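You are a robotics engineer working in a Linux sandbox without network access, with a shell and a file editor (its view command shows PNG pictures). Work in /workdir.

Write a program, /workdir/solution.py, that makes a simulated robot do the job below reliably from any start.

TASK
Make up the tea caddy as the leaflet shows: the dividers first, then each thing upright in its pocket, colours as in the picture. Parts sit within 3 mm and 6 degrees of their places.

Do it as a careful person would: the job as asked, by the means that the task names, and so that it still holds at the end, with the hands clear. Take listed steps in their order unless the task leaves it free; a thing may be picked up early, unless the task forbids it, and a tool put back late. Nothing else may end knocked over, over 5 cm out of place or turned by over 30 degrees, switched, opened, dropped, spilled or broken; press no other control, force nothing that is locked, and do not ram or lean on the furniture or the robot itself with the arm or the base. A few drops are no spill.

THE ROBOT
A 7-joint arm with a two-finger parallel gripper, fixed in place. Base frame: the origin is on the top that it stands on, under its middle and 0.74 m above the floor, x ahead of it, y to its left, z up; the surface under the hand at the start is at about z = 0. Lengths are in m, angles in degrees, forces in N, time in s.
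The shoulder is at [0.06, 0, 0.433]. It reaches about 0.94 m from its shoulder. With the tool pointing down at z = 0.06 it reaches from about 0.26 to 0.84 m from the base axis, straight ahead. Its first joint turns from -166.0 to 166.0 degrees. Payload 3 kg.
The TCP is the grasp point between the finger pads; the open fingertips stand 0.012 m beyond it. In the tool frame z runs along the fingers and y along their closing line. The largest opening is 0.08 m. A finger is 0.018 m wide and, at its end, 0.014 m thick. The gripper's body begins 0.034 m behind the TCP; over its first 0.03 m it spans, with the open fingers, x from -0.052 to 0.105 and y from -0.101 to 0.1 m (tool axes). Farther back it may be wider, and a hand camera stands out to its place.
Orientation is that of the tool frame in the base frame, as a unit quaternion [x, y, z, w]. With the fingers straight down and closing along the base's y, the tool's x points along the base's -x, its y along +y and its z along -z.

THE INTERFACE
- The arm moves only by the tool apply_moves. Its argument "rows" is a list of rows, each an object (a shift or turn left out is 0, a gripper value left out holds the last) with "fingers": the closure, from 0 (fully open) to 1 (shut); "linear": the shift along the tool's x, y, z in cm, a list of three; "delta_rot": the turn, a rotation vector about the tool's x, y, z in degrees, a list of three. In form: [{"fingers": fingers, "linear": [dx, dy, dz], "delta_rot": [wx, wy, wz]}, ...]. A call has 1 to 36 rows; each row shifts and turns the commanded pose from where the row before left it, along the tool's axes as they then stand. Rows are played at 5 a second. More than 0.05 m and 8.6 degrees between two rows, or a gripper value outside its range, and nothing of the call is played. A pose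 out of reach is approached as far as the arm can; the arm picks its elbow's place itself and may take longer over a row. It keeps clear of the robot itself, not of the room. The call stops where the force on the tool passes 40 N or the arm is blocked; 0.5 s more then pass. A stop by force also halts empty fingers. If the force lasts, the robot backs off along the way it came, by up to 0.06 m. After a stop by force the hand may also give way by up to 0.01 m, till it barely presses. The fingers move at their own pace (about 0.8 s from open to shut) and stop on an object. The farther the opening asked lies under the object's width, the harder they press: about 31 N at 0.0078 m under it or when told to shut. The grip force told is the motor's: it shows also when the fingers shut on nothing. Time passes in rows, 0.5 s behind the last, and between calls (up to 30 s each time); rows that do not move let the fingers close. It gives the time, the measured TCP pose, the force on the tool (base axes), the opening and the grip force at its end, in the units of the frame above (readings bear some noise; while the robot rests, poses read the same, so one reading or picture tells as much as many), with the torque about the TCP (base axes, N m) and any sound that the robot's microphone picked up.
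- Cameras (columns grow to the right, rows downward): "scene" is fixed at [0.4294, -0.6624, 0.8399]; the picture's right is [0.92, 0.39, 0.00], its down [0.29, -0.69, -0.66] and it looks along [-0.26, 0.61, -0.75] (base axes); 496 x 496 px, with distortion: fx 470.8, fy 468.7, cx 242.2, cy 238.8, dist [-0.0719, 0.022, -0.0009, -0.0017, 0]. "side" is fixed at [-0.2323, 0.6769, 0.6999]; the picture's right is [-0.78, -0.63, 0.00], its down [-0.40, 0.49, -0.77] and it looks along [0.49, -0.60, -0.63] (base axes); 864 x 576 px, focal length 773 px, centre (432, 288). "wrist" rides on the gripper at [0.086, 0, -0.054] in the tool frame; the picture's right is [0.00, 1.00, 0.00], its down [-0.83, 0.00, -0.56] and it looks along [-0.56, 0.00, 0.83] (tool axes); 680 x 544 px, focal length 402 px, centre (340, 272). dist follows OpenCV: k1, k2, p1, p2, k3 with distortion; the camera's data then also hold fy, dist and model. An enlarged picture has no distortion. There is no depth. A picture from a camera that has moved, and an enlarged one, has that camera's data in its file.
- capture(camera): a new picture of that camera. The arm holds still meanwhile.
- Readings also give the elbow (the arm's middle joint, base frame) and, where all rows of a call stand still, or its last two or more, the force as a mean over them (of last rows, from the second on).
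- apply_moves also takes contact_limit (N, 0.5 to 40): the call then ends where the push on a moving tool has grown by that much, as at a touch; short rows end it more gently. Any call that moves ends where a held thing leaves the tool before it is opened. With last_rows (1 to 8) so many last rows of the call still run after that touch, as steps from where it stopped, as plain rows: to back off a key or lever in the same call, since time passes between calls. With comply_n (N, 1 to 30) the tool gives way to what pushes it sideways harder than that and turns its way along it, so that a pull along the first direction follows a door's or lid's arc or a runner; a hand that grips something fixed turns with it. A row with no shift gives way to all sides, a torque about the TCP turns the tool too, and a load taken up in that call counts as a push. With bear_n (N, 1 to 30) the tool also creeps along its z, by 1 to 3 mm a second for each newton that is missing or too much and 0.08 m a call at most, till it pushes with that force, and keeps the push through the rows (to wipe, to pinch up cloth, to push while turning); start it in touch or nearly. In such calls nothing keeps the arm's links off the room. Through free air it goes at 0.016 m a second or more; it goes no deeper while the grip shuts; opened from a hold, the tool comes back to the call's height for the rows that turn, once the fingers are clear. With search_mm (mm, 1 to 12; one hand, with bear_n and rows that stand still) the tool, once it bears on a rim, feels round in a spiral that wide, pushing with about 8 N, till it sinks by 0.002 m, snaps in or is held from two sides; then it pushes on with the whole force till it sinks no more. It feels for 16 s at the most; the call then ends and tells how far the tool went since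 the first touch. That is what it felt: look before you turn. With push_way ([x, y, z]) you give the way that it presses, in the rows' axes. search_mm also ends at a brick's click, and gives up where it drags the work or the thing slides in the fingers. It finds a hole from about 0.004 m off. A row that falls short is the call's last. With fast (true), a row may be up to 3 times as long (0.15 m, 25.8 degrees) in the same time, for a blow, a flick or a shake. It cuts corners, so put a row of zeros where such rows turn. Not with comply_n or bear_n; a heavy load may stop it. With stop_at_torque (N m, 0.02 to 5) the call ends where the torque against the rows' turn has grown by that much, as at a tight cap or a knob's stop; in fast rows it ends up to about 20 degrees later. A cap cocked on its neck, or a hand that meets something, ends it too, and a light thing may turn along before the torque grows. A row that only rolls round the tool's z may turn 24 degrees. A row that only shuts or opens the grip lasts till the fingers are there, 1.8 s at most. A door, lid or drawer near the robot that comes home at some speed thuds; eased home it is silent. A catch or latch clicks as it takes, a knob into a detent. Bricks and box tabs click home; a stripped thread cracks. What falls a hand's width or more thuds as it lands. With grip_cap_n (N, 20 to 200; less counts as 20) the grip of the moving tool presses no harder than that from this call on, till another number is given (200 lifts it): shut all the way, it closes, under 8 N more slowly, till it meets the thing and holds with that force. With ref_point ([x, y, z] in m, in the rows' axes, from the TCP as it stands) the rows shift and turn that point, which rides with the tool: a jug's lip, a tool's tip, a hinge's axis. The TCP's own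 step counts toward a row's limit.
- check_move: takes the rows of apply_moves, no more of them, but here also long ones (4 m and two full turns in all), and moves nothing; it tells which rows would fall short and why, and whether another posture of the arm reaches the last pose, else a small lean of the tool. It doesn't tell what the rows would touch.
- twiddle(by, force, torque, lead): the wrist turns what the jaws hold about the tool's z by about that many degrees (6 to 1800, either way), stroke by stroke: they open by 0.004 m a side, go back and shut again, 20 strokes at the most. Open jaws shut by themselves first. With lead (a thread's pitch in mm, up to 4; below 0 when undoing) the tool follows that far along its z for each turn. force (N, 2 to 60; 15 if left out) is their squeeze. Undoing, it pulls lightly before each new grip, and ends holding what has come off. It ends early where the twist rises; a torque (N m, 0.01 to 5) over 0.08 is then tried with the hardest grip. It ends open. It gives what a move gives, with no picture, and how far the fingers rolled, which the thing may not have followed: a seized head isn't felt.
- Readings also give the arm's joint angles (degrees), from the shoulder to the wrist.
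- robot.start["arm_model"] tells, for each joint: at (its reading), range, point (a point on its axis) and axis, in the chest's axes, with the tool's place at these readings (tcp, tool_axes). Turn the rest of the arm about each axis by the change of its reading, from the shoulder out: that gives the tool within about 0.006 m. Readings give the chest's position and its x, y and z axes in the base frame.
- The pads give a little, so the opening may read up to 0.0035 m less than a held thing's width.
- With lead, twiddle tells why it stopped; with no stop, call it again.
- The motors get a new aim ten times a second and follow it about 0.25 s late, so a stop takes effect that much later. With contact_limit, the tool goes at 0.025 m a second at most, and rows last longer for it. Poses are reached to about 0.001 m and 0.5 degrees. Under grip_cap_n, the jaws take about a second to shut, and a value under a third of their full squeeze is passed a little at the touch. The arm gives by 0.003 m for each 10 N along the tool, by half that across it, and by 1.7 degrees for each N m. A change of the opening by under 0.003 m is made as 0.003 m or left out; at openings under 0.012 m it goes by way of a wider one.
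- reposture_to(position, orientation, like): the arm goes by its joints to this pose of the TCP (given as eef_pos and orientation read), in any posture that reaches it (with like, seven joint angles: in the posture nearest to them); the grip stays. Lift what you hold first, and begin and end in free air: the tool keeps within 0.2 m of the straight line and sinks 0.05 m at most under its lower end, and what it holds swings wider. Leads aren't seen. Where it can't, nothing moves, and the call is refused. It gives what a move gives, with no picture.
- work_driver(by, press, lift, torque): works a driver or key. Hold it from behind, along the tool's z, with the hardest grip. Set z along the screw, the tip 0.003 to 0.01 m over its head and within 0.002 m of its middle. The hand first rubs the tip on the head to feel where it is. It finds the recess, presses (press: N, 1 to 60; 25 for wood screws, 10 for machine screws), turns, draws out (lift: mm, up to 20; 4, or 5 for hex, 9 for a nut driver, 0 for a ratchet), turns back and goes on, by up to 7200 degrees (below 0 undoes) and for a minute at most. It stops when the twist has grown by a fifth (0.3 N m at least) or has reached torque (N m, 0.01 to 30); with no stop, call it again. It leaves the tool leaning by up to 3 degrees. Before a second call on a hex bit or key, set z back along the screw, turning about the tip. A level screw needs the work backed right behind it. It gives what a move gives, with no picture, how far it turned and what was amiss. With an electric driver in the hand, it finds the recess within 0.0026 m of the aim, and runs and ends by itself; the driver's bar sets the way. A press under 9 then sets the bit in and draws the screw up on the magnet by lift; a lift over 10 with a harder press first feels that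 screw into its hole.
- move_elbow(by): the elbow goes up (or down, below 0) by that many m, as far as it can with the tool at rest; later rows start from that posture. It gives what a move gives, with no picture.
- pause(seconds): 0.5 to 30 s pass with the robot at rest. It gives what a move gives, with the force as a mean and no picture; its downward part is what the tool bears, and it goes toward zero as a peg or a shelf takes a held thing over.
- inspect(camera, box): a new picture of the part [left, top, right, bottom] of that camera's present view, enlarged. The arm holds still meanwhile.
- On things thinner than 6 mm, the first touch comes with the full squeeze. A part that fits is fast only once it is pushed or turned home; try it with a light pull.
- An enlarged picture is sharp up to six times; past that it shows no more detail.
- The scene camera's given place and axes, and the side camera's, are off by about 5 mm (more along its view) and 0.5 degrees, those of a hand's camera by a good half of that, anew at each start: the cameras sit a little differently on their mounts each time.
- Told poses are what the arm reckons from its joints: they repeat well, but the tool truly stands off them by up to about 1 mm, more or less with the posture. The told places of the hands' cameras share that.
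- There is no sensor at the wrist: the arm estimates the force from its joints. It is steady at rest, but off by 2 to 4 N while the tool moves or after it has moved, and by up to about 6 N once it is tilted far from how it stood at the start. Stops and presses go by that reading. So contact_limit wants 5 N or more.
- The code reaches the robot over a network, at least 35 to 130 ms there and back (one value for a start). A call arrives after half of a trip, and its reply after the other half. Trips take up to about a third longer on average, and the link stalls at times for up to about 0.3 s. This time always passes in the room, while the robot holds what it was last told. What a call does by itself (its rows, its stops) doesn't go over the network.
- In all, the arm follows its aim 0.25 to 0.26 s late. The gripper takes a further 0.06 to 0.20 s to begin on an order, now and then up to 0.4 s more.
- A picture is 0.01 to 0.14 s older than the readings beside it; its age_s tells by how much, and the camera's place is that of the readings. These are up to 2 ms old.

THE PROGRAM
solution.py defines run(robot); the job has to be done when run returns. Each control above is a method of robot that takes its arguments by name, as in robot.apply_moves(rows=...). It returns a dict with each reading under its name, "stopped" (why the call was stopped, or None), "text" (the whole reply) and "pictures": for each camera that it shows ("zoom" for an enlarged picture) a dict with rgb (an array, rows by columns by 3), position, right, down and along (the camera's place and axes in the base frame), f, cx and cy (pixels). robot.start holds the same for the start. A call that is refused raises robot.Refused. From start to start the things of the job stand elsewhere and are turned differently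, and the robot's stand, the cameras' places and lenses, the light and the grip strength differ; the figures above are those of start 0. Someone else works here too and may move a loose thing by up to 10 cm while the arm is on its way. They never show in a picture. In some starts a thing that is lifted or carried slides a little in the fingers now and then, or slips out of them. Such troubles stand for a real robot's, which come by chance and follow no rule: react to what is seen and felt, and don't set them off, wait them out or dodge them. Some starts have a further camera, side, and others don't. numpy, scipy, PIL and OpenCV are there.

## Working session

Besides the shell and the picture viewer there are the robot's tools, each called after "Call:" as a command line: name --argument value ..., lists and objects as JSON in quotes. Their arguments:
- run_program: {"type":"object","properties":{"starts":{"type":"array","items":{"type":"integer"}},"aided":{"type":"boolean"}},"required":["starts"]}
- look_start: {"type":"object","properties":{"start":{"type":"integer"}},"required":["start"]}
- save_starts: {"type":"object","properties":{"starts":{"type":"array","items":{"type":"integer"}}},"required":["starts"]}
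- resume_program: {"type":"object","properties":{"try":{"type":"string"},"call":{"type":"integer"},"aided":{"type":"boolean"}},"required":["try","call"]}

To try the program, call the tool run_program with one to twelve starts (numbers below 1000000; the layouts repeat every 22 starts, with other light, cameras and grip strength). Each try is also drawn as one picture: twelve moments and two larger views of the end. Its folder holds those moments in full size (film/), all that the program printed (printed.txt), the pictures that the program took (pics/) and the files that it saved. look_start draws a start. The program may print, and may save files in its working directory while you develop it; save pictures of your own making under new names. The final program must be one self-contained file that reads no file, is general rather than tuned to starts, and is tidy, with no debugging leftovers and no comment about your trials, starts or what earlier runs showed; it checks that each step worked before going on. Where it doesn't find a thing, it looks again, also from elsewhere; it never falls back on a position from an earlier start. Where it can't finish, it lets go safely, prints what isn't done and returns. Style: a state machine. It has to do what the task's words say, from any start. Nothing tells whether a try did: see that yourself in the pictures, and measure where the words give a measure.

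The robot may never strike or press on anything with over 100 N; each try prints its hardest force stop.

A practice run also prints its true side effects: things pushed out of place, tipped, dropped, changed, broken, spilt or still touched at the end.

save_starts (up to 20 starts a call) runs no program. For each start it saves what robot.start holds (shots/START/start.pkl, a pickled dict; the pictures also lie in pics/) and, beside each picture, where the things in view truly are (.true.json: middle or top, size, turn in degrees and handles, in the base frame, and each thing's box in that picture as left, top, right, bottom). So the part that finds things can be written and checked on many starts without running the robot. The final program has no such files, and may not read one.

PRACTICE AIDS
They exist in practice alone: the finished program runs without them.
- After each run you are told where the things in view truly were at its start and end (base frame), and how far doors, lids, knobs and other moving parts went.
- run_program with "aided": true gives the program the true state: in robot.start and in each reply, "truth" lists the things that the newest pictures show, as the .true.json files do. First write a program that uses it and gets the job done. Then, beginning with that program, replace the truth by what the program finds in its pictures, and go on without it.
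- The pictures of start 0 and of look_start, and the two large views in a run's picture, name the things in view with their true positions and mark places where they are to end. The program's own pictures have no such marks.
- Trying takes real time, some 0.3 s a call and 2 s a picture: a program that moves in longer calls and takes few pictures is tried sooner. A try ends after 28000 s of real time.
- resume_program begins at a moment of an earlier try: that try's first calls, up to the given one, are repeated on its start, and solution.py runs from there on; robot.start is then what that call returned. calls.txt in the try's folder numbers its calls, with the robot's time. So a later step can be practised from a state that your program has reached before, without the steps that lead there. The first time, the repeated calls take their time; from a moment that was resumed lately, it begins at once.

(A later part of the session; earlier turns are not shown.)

```bash
cd /workdir; sed -n 1,22p runs/041_start406/printed.txt | cut -c1-160; echo ...; sed -n 160,190p runs/041_start406/printed.txt | cut -c1-160; echo ...; grep -n "^CHOOSE\|^FIND\|^INSPECT" runs/041_start406/printed.txt | tail -20; cat exp/trace.py; ls runs/041_start406/pics | sed -n 75,100p
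```

```text
SURVEY  #0 t=0 cpu=0 
   mount [-0.11 -0.22  3.67 -0.14 -0.12 -0.09]
   caddy [307.67 144.09  -1.2 ] 94.6 facing 16.9
   leaflet [455.99 137.76  -1.63] -91.3 
   tub [ 295.45 -386.08    0.  ] -1.2 
   long divider [387.78 474.02   3.02] -88.5 
   left divider [335.72 537.15   5.15] -88.3 facing 0.8
   right divider [285.99 536.4    3.6 ] -88.5 facing 0.3
   pod block [206.06 531.27   3.71] 91.6 
   purple pod [ 189.34 -153.58    2.25] 0.0 
   gold pod [ 122.34 -266.61   -1.57] 0.0 
   teal pod [ 110.7  -203.02   -1.74] 0.0 
   red carton [ 369.74 -185.71    2.61] 89.6 
   yellow carton [369.54 -57.98   2.82] 90.1 
   blue carton [ 369.52 -121.54    3.08] -89.9 
   green carton [ 299.65 -255.82    2.31] 100.3 
   sugar pot [209.75 399.24   4.34] -88.4 
   lid [309.56 402.47   3.91] 91.6 
   left cup [272.56 -68.56   2.9 ] -0.0 
   right cup [ 250.57 -160.63    2.84] 0.0 
CHOOSE  #23 t=36 cpu=38 
   plan long divider grip [ 0.  0. 22.] yaw 180 lean -0 cost 129 
...
   p75 held sup [0.8  0.81] gap 55.3 d [ 0.42  0.08 -0.34 -0.09  0.14  0.07] err [-0.51  1.57 -0.1 ] yaw 0.00 tilt 0.20/0
INSERT right cup #216 t=359 cpu=80 
   inserted [ 0.04  0.71  0.98  0.03 -0.19  0.1 ] F [-1.2, -1.1, 3.3]
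RELEASE right cup #221 t=364 cpu=80 
   p78 right cup sup [0.78 0.78] len 421 moved [ 0.12  0.31  0.44 -0.  ] err [-0.34  0.78 -0.7 ] yaw 0.00 tilt 0.34/0
CHOOSE right cup #224 t=367 cpu=80 
   plan purple pod grip [ 0.   0.  36.7] yaw 300 lean 34 cost 679 
APPROACH purple pod #224 t=367 cpu=82 
   p79 purple pod sup [0.15 0.25] len 76 moved [0. 0. 0. 0.] err [ 10.34 -95.58  -1.75] yaw 0.00 tilt 0.01/0
purple pod: not where it was
CHOOSE purple pod #230 t=379 cpu=83 
FIND  #230 t=379 cpu=83 
CHOOSE  #237 t=387 cpu=84 
   plan red carton grip [ 0.  0. 58.] yaw 180 lean -0 cost 214 
APPROACH red carton #237 t=387 cpu=93 
   p82 red carton sup [0.94 0.95] len 303 moved [-0.19 -0.82 -0.18  0.11] err [-0.46  0.52 -1.57] yaw -0.27 tilt 0.11/0
   p83 red carton sup [0.89 0.89] len 303 moved [ 0.09 -0.11  0.07  0.11] err [-0.37  0.43 -1.5 ] yaw -0.16 tilt 0.14/0
GRASP red carton #243 t=406 cpu=93 
   p85 held sup [0.46 0.47 0.48 0.32 0.47 0.46 0.2  0.19] gap 47.1 d [-0.6  -0.14  0.1   0.12 -0.12 -0.16] err [-0.76 -0.22 -1.71] yaw -0.13 tilt 0.18/0
   p86 held sup [0.93 0.95] gap 47.1 d [-0.52 -0.21  0.1   0.17 -0.07 -0.19] err [-0.04 -0.38 -1.6 ] yaw -0.11 tilt 0.14/0
CARRY red carton #249 t=413 cpu=94 
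ALIGN red carton #252 t=422 cpu=95 
   p87 held sup [0.93 0.94] gap 47.1 d [-0.51 -0.18  0.14  0.17 -0.08 -0.2 ] err [-0.47  0.2  -1.75] yaw -0.36 tilt 0.21/0
   p87 caddy sup [0.7 0.7] len 1297 moved [ 0.07 -0.05 -0.17 -0.05] err [ 0.22  0.61 -1.04] yaw -0.41 tilt 0.21/0
   p88 held sup [0.91 0.91] gap 47.1 d [-0.54 -0.19  0.18  0.19 -0.11 -0.15] err [-0.5   0.37 -2.17] yaw -0.37 tilt 0.16/0
   p88 caddy sup [0.69 0.69] len 994 moved [ 0.09 -0.02  0.04 -0.02] err [ 0.29  0.58 -1.01] yaw -0.42 tilt 0.16/0
INSERT red carton #256 t=427 cpu=95 
   #261 apply_moves stopped: stopped in row 11: touch z=0.0662 F=[-1.6, 0.0, -0.5] gap=0.0471
   inserted [ 0.59  0.24 -0.63  0.02 -0.29  0.04] F [-1.6, 0.0, -0.5]
RELEASE red carton #261 t=433 cpu=95 
   p91 red carton sup [0.77 0.78] len 303 moved [ 0.34  0.63 -0.08  0.  ] err [-0.4   1.35 -1.07] yaw -0.42 tilt 0.48/0
...
21:CHOOSE  #23 t=36 cpu=38 
41:CHOOSE long divider #51 t=105 cpu=40 
64:CHOOSE left divider #86 t=153 cpu=43 
85:CHOOSE right divider #114 t=190 cpu=46 
106:CHOOSE pod block #141 t=227 cpu=50 
127:CHOOSE gold pod #167 t=269 cpu=59 
148:CHOOSE teal pod #193 t=310 cpu=67 
165:CHOOSE right cup #224 t=367 cpu=80 
170:CHOOSE purple pod #230 t=379 cpu=83 
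171:FIND  #230 t=379 cpu=83 
172:CHOOSE  #237 t=387 cpu=84 
193:CHOOSE red carton #264 t=437 cpu=96 
213:CHOOSE yellow carton #290 t=479 cpu=109 
234:CHOOSE blue carton #318 t=529 cpu=125 
254:CHOOSE green carton #346 t=580 cpu=143 
275:CHOOSE sugar pot #374 t=639 cpu=162 
296:CHOOSE lid #400 t=690 cpu=183 
317:CHOOSE left cup #426 t=748 cpu=209 
338:CHOOSE right cup #454 t=803 cpu=229 
339:INSPECT  #454 t=803 cpu=242 


# ---- development wrapper
import pickle, time, traceback
np.set_printoptions(precision=2, suppress=True, linewidth=200)
LOG = []
TRUE_NAME = {'red': 'breakfast tea carton', 'yellow': 'camomile tea carton', 'green': 'mint tea carton', 'blue': 'jasmine tea carton', 'gold': 'gold coffee pod', 'purple': 'purple coffee pod', 'teal': 'teal coffee pod', 'long': 'long divider', 'pod': 'pod block', 'sugar': 'sugar pot', 'lid': 'sugar pot lid', 'caddy': 'tea caddy'}
def true_name(n):
    w = n.split(); return TRUE_NAME.get(w[0]) or ('tea cup' if w[-1] == 'cup' else 'short divider')
class Spy:
    def __init__(s, robot): s.robot, s.start, s.Refused, s.n, s.pics, s.truth, s.t = robot, robot.start, robot.Refused, 0, 0, None, 0
    def __getattr__(s, name):
        def f(**k):
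            s.n += 1
            try: r = getattr(s.robot, name)(**k)
            except s.robot.Refused as e:
                print('   #%d %s REFUSED %s' % (s.n, name, str(e)[:200]), np.array(s.last['joint angles']), '->', np.array(k.get('like', []))); raise
            if name in ('capture', 'inspect'): s.pics += 1; s.truth = r.get('truth')
            else:
                s.t = r.get('t', s.t); s.last = r
                if r.get('stopped'): print('   #%d %s stopped: %s z=%.4f F=%s gap=%.4f' % (s.n, name, r['stopped'].replace('the force on the tool changed by as much as was asked', 'touch').split('; the commanded pose now lies')[0], r['eef_pos'][2], r['wrist_force'], r['finger_gap']))
            return r
        return f
def true_pose(spy, thing, near):
    c = [t for t in spy.truth or [] if t['name'] == true_name(thing.name)]
    if not c: return None
    t = min(c, key=lambda t: np.linalg.norm(np.array(t['centre'][:2]) - near[:2, 3]))
    return t
def cmp_truth(spy, thing):
    if thing.pose is None: return ''
    t = true_pose(spy, thing, thing.pose)
    if t is None: return ''
    mid = moved(thing.pose, thing.shape.size * Z / 2)
    d = (mid - t['centre']) * 1000
    return ' err %s yaw %.2f tilt %.2f/%s' % (d, wrapped(yaw_of(thing.pose) - t['yaw'], thing.shape.period) if thing.shape.period else 0, tilt_of(thing.pose), t['tilt'])
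def verdict(things):
    cad = [t for t in things if t[0] == 'tea caddy']
    if not cad: return 'no caddy'
    C = flat(cad[0][1][0], cad[0][1][1], cad[0][1][2] - 0.016, cad[0][2]); T = Table(); out = []; worst = 0
    def nominal(p): return C if p is T.caddy else nominal(p.holder) @ p.place
    for p in T.parts:
        P = nominal(p); mid = moved(P, p.shape.size * Z / 2)
        c = [t for t in things if t[0] == true_name(p.name)]
        if not c: out.append(p.name + ' unseen'); continue
        t = min(c, key=lambda t: np.linalg.norm(t[1] - mid)); e = np.linalg.norm(t[1] - mid) * 1000
        a = abs(wrapped(t[2] - yaw_of(P), p.shape.period)) if p.shape.period else 0
        worst = max(worst, e)
        if e > 2.8 or a > 4 or t[3] > 3: out.append('%s %.1f mm %.0f deg tilt %s' % (p.name, e, a, t[3]))
    return ('BAD ' + '; '.join(out) if out else 'OK') + ' worst %.1f' % worst
def run(robot):
    spy = Spy(robot); job = Job(spy); t0 = time.process_time()
    g = globals(); real_fit = g['fit']; fits = []
    def logged_fit(*a, **k):
        r = real_fit(*a, **k); fits.append(r); return r
    g['fit'] = logged_fit
    for st in State:
        if st is State.DONE: continue
        def wrap(f, st=st):
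            def w():
                tr = job.transfer
                print('%s %s #%d t=%.0f cpu=%.0f' % (st.name, tr.part.name if tr else '', spy.n, spy.t, time.process_time() - t0), ('miss %d' % tr.misses) if tr and tr.misses else '')
                out = f()
                if st is State.CHOOSE and job.transfer:
                    tr = job.transfer; T = tr.grip.tool
                    print('   plan', tr.part.name, 'grip', T[:3, 3] * 1000, 'yaw %.0f lean %.0f' % (yaw_of(T) + 180, np.degrees(np.arcsin(T[2, 0]))), 'cost %.0f' % tr.station.costs.min(), 'spot' if tr.spot is not None else '')
                if st is State.SURVEY:
                    print('   mount', nudge_between(MOUNT, job.arm.mount) * np.array([1000] * 3 + [57.3] * 3))
                    for th in job.table.things: print('  ', th.name, None if th.pose is None else th.pose[:3, 3] * 1000, '' if th.pose is None else '%.1f' % yaw_of(th.pose), 'facing %.1f' % th.facing if th.shape.gaps else '')
                if st is State.INSERT and tr.in_hand is not None:
                    print('   inserted', nudge_between(tr.target @ tr.spin, job.arm.pose @ tr.in_hand) * np.array([1000] * 3 + [57.3] * 3), 'F', spy.last['wrist_force'])
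                if st is State.RELEASE and tr.part.seated:
                    print('   seat', nudge_between(tr.part.place, tr.part.seat) * np.array([1000] * 3 + [57.3] * 3))
                return out
            return w
        setattr(job, st.name.lower(), wrap(getattr(job, st.name.lower())))
    look, track = job.look, job.track
    def logged_look(*a, **k):
        del fits[:]
        before = {t.name: t.pose for t in job.table.things}
        tr = job.transfer; grasped = tr.grasped if job.holding else None
        v = look(*a, **k)
        LOG.append(dict(aim=job.arm.aim, pic=spy.pics, call=spy.n, tool=v.tool, gap=v.gap, mount=v.mount, truth=spy.truth, poses=before, joints=job.arm.joints, part=tr.part.name if tr else None, grasped=grasped, in_hand=tr.in_hand if tr else None, force=getattr(spy, 'last', {}).get('wrist_force')))
        if job.holding:
            print('   p%d held sup %s gap %.1f d %s%s' % (spy.pics, np.array([f.support for f in fits]), v.gap * 1000, nudge_between(inverse(tr.grip.tool), tr.in_hand) * np.array([1000] * 3 + [57.3] * 3), cmp_truth(spy, tr.part)))
        return v
    def logged_track(thing, view, *a, **k):
        del fits[:]; old = thing.pose
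        ok = track(thing, view, *a, **k)
        print('   p%d %s sup %s len %.0f moved %s%s' % (spy.pics, thing.name, np.array([f.support for f in fits]), fits[-1].length * 1000, (nudge_between(old, thing.pose) * np.array([1000] * 3 + [57.3] * 3))[[0, 1, 2, 5]], cmp_truth(spy, thing)))
        return ok
    job.look, job.track = logged_look, logged_track
    locate = job.locate
    def logged_locate(thing, view, tilt):
        seen = locate(thing, view, tilt)
        if thing.seated and job.transfer is None:
            print('     insp %s sup %.2f len %.0f off %s' % (thing.name, seen.support, seen.length * 1000, nudge_between(frame(), thing.offset(seen.pose)) * np.array([1000] * 3 + [57.3] * 3)))
        return seen
    job.locate = logged_locate
    circle = job.arm.circle
    def logged_circle(middle, radius):
        tr = job.transfer
        print('   circle %.1f at %.1f held %s F %s' % (radius * 1000, tr.foot_heights(job.arm.aim).mean() * 1000, (tr.foot_heights(job.arm.pose) - tr.foot_heights(job.arm.aim)) * 1000, spy.last['wrist_force']))
        return circle(middle, radius)
    job.arm.circle = logged_circle
    try: job.run()
    except Exception: print(traceback.format_exc())
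    pickle.dump(LOG, open('log.pkl', 'wb'))
    if spy.truth: print('FINAL', verdict([(t['name'], t['centre'], t['yaw'], t['tilt']) for t in spy.truth]))
    print((' ' * 1999 + '\n') * 2)
    print('END calls %d pics %d t=%.0f cpu=%.0f' % (spy.n, spy.pics, spy.t, time.process_time() - t0))
127_wrist.json
127_wrist.png
129_wrist.json
129_wrist.png
131_wrist.json
131_wrist.png
136_wrist.json
136_wrist.png
140_wrist.json
140_wrist.png
143_wrist.json
143_wrist.png
146_wrist.json
146_wrist.png
147_wrist.json
147_wrist.png
149_wrist.json
149_wrist.png
154_wrist.json
154_wrist.png
157_wrist.json
157_wrist.png
159_wrist.json
159_wrist.png
161_wrist.json
161_wrist.png
```

```bash
cd /workdir; cat src/10_kin.py; cat replay.py; cat src/70_arm.py
```

```text
# -------------------------------------------------------------- kinematics

SHOULDER = np.array([0.06, 0.0, 0.433])
UPPER_ARM = np.array([0.0825, 0.0, 0.316])
FOREARM = np.array([-0.0825, 0.0, 0.384])
WRIST_TO_TCP = np.array([-0.088, 0.0, 0.207])
JOINT_RANGE = np.array([[-164, 164], [-99, 99], [-164, 164], [6, 174],
                        [-164, 164], [-33, 179], [-209, 119]], float)
CAMERA_AT = np.array([0.086, 0.0, -0.054])
CAMERA_LEAN = 34.0
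FINGERTIP = 0.012
FINGER_THICKNESS = 0.014
WIDEST = 0.08
LOWEST_WRIST = 0.125

HAND_BOXES = [((-0.034, -0.101, -0.105), (0.034, 0.101, -0.034)),
              ((-0.052, -0.05, -0.105), (-0.034, 0.05, -0.034)),
              ((0.06, -0.026, -0.09), (0.108, 0.026, -0.034))]
FLANGE = Solid(frame(-0.155 * Z), (0.047, 0.047, 0.045), round=True)
HAND_BODY = np.vstack([box_points(low, high, 0.014) for low, high in HAND_BOXES] + [surface_points([FLANGE], 0.025)])
HAND_OUTLINE = np.vstack([box_points(low, high, 0.04) for low, high in HAND_BOXES]
                         + [lattice([-0.009, 0.009], [-0.054, -0.025, 0, 0.025, 0.054], [FINGERTIP])])
STAND = Solid(flat(-0.02, 0.043, 0.075), (0.172, 0.175, 0.027))
TRUNK = [Solid(flat(0.02, 0.0, 0.17), (0.115, 0.095, 0.07)),
         Solid(flat(0.06, 0.0, 0.3), (0.075, 0.075, 0.2), round=True),
         Solid(flat(0.06, 0.0, 0.433), (0.125, 0.125, 0.065), round=True)]
MAST = Solid(flat(-0.14, 0.16, 0.8), (0.045, 0.045, 0.7), round=True)


class Postures:
    """Where the arm's parts are at each row of joint angles."""

    def __init__(self, joints):
        q = self.joints = np.atleast_2d(np.asarray(joints, float))
        frames, rotation = [], np.eye(3)
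        for index in range(7):
            rotation = rotation @ turn(1 if index % 2 else 2, q[:, index])
            frames.append(rotation)
        self.frames = frames
        self.elbow = SHOULDER + frames[2] @ UPPER_ARM
        self.wrist = self.elbow + frames[3] @ FOREARM
        self.tcp = self.wrist + frames[5] @ WRIST_TO_TCP
        self.rotation = frames[6]

    def pose(self, row=0):
        return frame(self.tcp[row], self.rotation[row])

    def on_tool(self, points):
        return self.tcp[:, None] + points @ self.rotation.transpose(0, 2, 1)

    def jacobian(self):
        axes = np.stack([f[:, :, 1 if i % 2 else 2] for i, f in enumerate(self.frames)], 1)
        shoulder = np.broadcast_to(SHOULDER, self.tcp.shape)
        pivots = np.stack([shoulder] * 3 + [self.elbow, self.wrist, self.wrist, self.tcp], 1)
        return np.concatenate([np.cross(axes, self.tcp[:, None] - pivots), axes], 2).transpose(0, 2, 1)

    def slack(self):
        """How many degrees each posture is from the end of a joint's range."""
        return np.minimum(self.joints - JOINT_RANGE[:, 0], JOINT_RANGE[:, 1] - self.joints).min(1)

    def link_gap(self, solids):
        """The room that the links leave to the solids, to the robot itself and to the parts on the table."""
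        forearm = self.elbow[:, None] + np.linspace(0, 1, 6)[:, None] * (self.wrist - self.elbow)[:, None]
        flange = self.on_tool(np.outer([-0.14, -0.19, -0.24], Z))
        links = np.concatenate([forearm, flange], 1)
        outer = least_gap(solids + [STAND, MAST], links).min(1) - 0.075
        inner = least_gap(TRUNK, links[:, 4:]).min(1) - 0.06
        return np.min([outer, inner, self.wrist[:, 2] - LOWEST_WRIST], 0)


def inverse_kinematics(pose, step=8.0):
    """Joint angles that reach a tool pose, for a grid of values of the last joint."""
    q7 = np.arange(JOINT_RANGE[6, 0], JOINT_RANGE[6, 1], step)
    link6 = pose[:3, :3] @ turn(2, -q7)
    reach = pose[:3, 3] - link6 @ WRIST_TO_TCP - SHOULDER
    upper, fore = np.linalg.norm(UPPER_ARM), np.linalg.norm(FOREARM)
    bend = np.arctan2(UPPER_ARM[0], UPPER_ARM[2]) - np.arctan2(FOREARM[0], FOREARM[2])
    found = []
    with np.errstate(invalid="ignore"):
        q4 = np.degrees(np.arccos(((reach ** 2).sum(1) - upper ** 2 - fore ** 2) / (2 * upper * fore)) + bend)
        in4 = turn(1, -q4) @ UPPER_ARM + FOREARM
        in6 = np.einsum("nij,ni->nj", link6, reach)
        spread = np.arccos(in4[:, 2] / np.hypot(in6[:, 0], in6[:, 2]))
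        for side in (1, -1):
            q6 = np.degrees(np.arctan2(-in6[:, 0], in6[:, 2]) + side * spread)
            in5 = np.einsum("nij,nj->ni", turn(1, q6), in6)
            q5 = np.degrees(np.arctan2(in4[:, 1], in4[:, 0]) - np.arctan2(in5[:, 1], in5[:, 0]))
            link3 = link6 @ turn(1, -q6) @ turn(2, -q5) @ turn(1, -q4)
            for way in (1, -1):
                q1 = np.degrees(np.arctan2(way * link3[:, 1, 2], way * link3[:, 0, 2]))
                q2 = np.degrees(way * np.arccos(link3[:, 2, 2]))
                q3 = np.degrees(np.arctan2(way * link3[:, 2, 1], -way * link3[:, 2, 0]))
                found.append(np.stack([q1, q2, q3, q4, wrapped(q5), wrapped(q6), q7], 1))
        joints = np.vstack(found)
        return joints[((joints > JOINT_RANGE[:, 0]) & (joints < JOINT_RANGE[:, 1])).all(1)]


def followed(joints, goal, steps=6):
    """Where these postures end if the tool goes straight to a pose by least joint motion."""
    joints = np.array(joints, float)
    for left in list(range(steps, 0, -1)) + [1]:
        now = Postures(joints)
        spin = Rotation.from_matrix(goal[:3, :3] @ now.rotation.transpose(0, 2, 1)).as_rotvec()
        error = np.hstack([goal[:3, 3] - now.tcp, spin]) / left
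        jacobian = now.jacobian()
        normal = jacobian @ jacobian.transpose(0, 2, 1) + 1e-5 * np.eye(6)
        joints += np.degrees(np.einsum("nij,ni->nj", jacobian, np.linalg.solve(normal, error[..., None])[..., 0]))
    return joints


def good_postures(poses, solids):
    """Postures for the first pose from which the others can be followed, each with its cost."""
    joints = inverse_kinematics(poses[0])
    cost, now = np.zeros(len(joints)), joints
    for index, pose in enumerate(poses):
        if not len(joints):
            break
        now = followed(now, pose) if index else now
        arm = Postures(now)
        slack, gap = arm.slack(), arm.link_gap(solids)
        weakest = np.linalg.svd(arm.jacobian(), compute_uv=False)[:, -1]
        cost = np.maximum(cost, 12 * np.maximum(22 - slack, 0) + 3000 * np.maximum(0.04 - gap, 0)
                          + 3000 * np.maximum(0.05 - weakest, 0) + 600 * np.maximum(0.58 - arm.elbow[:, 2], 0))
        keep = (slack > 3) & (gap > 0.005) & (np.abs(arm.tcp - pose[:3, 3]).max(1) < 2 * MM)
        joints, now, cost = joints[keep], now[keep], cost[keep]
    return joints, cost


# views from the saved pictures of any run
import glob, json, numpy as np
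from PIL import Image
from lib import *
np.set_printoptions(precision=2, suppress=True, linewidth=200)
def views_of(run, first=1, last=None, gap=0.08, mount=None):
    out, casts = [], []
    for f in sorted(glob.glob(run + '/pics/*_wrist.png'))[first:last]:
        p = json.load(open(f[:-3] + 'json')); p['rgb'] = np.array(Image.open(f).convert('RGB'))
        axes = np.column_stack([p['right'], p['down'], p['along']])
        tool = frame(p['position'], Rotation.from_matrix(axes).as_matrix()) @ inverse(MOUNT)
        v = View(p, tool, gap, MOUNT if mount is None else mount); casts.append(v.cast()); v.image *= USUAL_CAST / np.mean(casts, 0); v.file = f
        out.append(v)
    return out
def survey(views):
    t = Table(); c = t.caddy; vs = views[:4]
    for th in (c, t.leaflet): print(th.name, t.discover(th, vs, SURE_CREDIT, drift=5), None if th.pose is None else (th.pose[:3,3]*1000, yaw_of(th.pose)))
    vs = views[:7]
    mount = t.refine([c], vs, MOUNT, 4); print('mount', nudge_between(MOUNT, mount) * np.array([1000] * 3 + [57.3] * 3))
    t.discover(t.tub, vs, 0.1)
    found = [c] + [p for p in t.by_size if t.discover(p, vs, SURE_CREDIT)]
    mount = t.refine(found, vs, mount, 1.5); print('mount', nudge_between(MOUNT, mount) * np.array([1000] * 3 + [57.3] * 3))
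    for th in found:
        if not th.facing_known: t.note_facing(th, vs)
    for th in t.things: print('  ', th.name, None if th.pose is None else th.pose[:3, 3] * 1000, '' if th.pose is None else '%.1f' % yaw_of(th.pose), 'facing %.1f' % th.facing if th.shape.gaps else '')
    for v in views: v.mount = mount
    return t, mount
# --------------------------------------------------------------------- arm

LEAST_ROW = 3 * MM
SHORTEST_HOP, LONGEST_HOP = 10, 75
TOUCH = 8.0
NO_LOAD = np.empty((0, 3))


def row_between(start, end):
    step = inverse(start) @ end
    return {"linear": (100 * step[:3, 3]).tolist(),
            "delta_rot": Rotation.from_matrix(step[:3, :3]).as_rotvec(degrees=True).tolist()}


class Arm:
    """The robot's controls.

    Its pose is kept in the same reckoning as that of the hand camera.  Its aim is the pose that it
    was last told, from which the next rows go on.
    """

    def __init__(self, robot):
        self.robot, self.mount, self.bias, self.casts = robot, MOUNT, np.zeros(3), []
        self.read(robot.start)

    def read(self, reply):
        self.pose = self.aim = frame(reply["eef_pos"] + self.bias, Rotation.from_quat(reply["orientation"]).as_matrix())
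        self.joints = np.array(reply["joint angles"], float)
        self.gap, self.stopped = reply["finger_gap"], bool(reply.get("stopped"))

    def call(self, control, **arguments):
        """Whether a moving control ran to its end."""
        self.stopped = False
        try:
            self.read(control(**arguments))
        except self.robot.Refused:
            return False
        return not self.stopped

    def look(self, free=True):
        """A white-balanced view from the hand camera; while the hand is free, it also shows where the aim is."""
        picture = self.robot.capture(camera="wrist")["pictures"]["wrist"]
        axes = np.column_stack([picture["right"], picture["down"], picture["along"]])
        tool = frame(picture["position"], Rotation.from_matrix(axes).as_matrix()) @ inverse(MOUNT)
        self.bias = self.bias + 0.2 * (tool - self.pose)[:3, 3]
        self.pose, self.aim = tool, shifted(self.aim, 0.3 * free * (tool - self.aim)[:3, 3])
        view = View(picture, tool, self.gap, self.mount)
        self.casts.append(view.cast())
        view.image *= USUAL_CAST / np.mean(self.casts, 0)
        return view

    def play(self, path, fingers=None, **limits):
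        """Takes the tool through poses, a row for each; whether it got to the last."""
        rows = [row_between(a, b) for a, b in pairwise([self.aim] + path)]
        if fingers is not None:
            rows[0]["fingers"] = fingers
        shift, angle = np.inf, np.inf
        if self.call(self.robot.apply_moves, rows=rows, **{name: value for name, value in limits.items() if value}):
            shift, angle = distance(self.pose, path[-1])
        if shift < 4 * MM and angle < 2:
            self.aim = path[-1]
        return self.aim is path[-1]

    def set_gap(self, gap, squeeze=FULL_SQUEEZE):
        return self.play([self.aim] * 2, float(np.clip(1 - gap / WIDEST, 0, 1)), grip_cap_n=squeeze)

    def go(self, goal, step=0.02, touch=None):
        """Moves straight to a pose, or up to a touch.  The arm ignores tiny rows, so those go by way of a hop."""
        length, angle = distance(self.aim, goal)
        count = int(np.clip(np.ceil(max(length / step, angle / 5)), 1, 35))
        hop = length < LEAST_ROW
        end = shifted(goal, 1.3 * LEAST_ROW * Z) if hop else goal
        path = [between(self.aim, end, share) for share in np.linspace(0, 1, count + 1)[1:]]
        start, way = self.aim, (goal - self.aim)[:3, 3]
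        arrived = self.play(path + [goal] if hop else path, contact_limit=touch)
        if self.stopped and not hop:
            self.aim = between(start, goal, (self.pose - start)[:3, 3] @ way / length ** 2)
        return arrived

    def circle(self, middle, radius):
        """Moves the tool round a level circle and back to its middle."""
        steps = np.arange(1, 14)
        radii = radius * np.minimum(1, np.minimum(steps, steps[-1] - steps) / 1.5)
        return self.play([shifted(middle, offset) for offset in turn(2, 36 * steps) @ X * radii[:, None]])

    def rise_to(self, height):
        return height < self.pose[2, 3] + LEAST_ROW or self.go(shifted(self.aim, (height - self.aim[2, 3]) * Z))

    def hop(self, start, end):
        """Goes from one posture to another by the joints; a way that is long, or is refused, is taken in halves."""
        length, pose = joint_distance(start, end), Postures(end).pose()
        if length < LONGEST_HOP:
            if self.call(self.robot.reposture_to, position=(pose[:3, 3] - self.bias).tolist(),
                         orientation=Rotation.from_matrix(pose[:3, :3]).as_quat().tolist(), like=end.tolist()):
                self.aim = pose
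                return True
            if self.stopped or length < SHORTEST_HOP:
                return False
        return self.hop(start, (start + end) / 2) and self.hop((start + end) / 2, end)

    def swing(self, station, tall, load=NO_LOAD, most_tilt=180):
        """Brings the tool above a station, in the best of its postures that a clear route leads to."""
        for attempt, rank in enumerate((0, 1, 0, 3, 0, 6)):
            posture = station.nearest(self.joints, rank + 1)[0][-1]
            vias = route(self.joints, posture, tall, load, most_tilt, attempt)
            if vias is not None and all(self.hop(*ends) for ends in pairwise([self.joints, *vias, posture])):
                return self.go(station.above)
            if self.stopped:
                break
        return False
```

```bash
cd /workdir; ls runs/041_start406/pics | grep -n "^2[23]"; ls runs/041_start406; python3 - <<'EOF'
import pickle, numpy as np
from lib import *
np.set_printoptions(precision=2, suppress=True, linewidth=200)
L=pickle.load(open('runs/041_start406/log.pkl','rb'))
for e in L:
    if 78<=e['pic']<=84 or e['pic']>=158:
        p=e['poses']['purple pod']; print(e['pic'], e['call'], None if p is None else p[:3,3]*1000, [ (t['centre'],t['tilt']) for t in e['truth'] if t['name']=='purple coffee pod'])
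EOF
```

```text
141:223_wrist.json
142:223_wrist.png
143:229_wrist.json
144:229_wrist.png
145:231_wrist.json
146:231_wrist.png
147:234_wrist.json
148:234_wrist.png
149:235_wrist.json
150:235_wrist.png
151:238_wrist.json
152:238_wrist.png
calls.txt
film
film.png
log.pkl
pics
printed.txt
solution.py
78 224 [ 189.34 -153.58    2.25] [([0.179, -0.058, 0.02], 0)]
79 229 [ 189.34 -153.58    2.25] [([0.179, -0.058, 0.02], 0)]
80 234 None [([0.179, -0.058, 0.02], 0)]
81 237 None [([0.179, -0.058, 0.02], 0)]
82 241 [177.84 -56.07   2.24] [([0.179, -0.058, 0.02], 0)]
83 243 [177.84 -56.07   2.24] [([0.179, -0.058, 0.02], 0)]
158 446 [177.84 -56.07   2.24] [([0.179, -0.058, 0.02], 0)]
161 454 [177.84 -56.07   2.24] [([0.179, -0.058, 0.02], 0)]
162 457 [177.84 -56.07   2.24] [([0.179, -0.058, 0.02], 0)]
163 460 [177.84 -56.07   2.24] [([0.179, -0.058, 0.02], 0)]
164 463 [177.84 -56.07   2.24] [([0.179, -0.058, 0.02], 0)]
```

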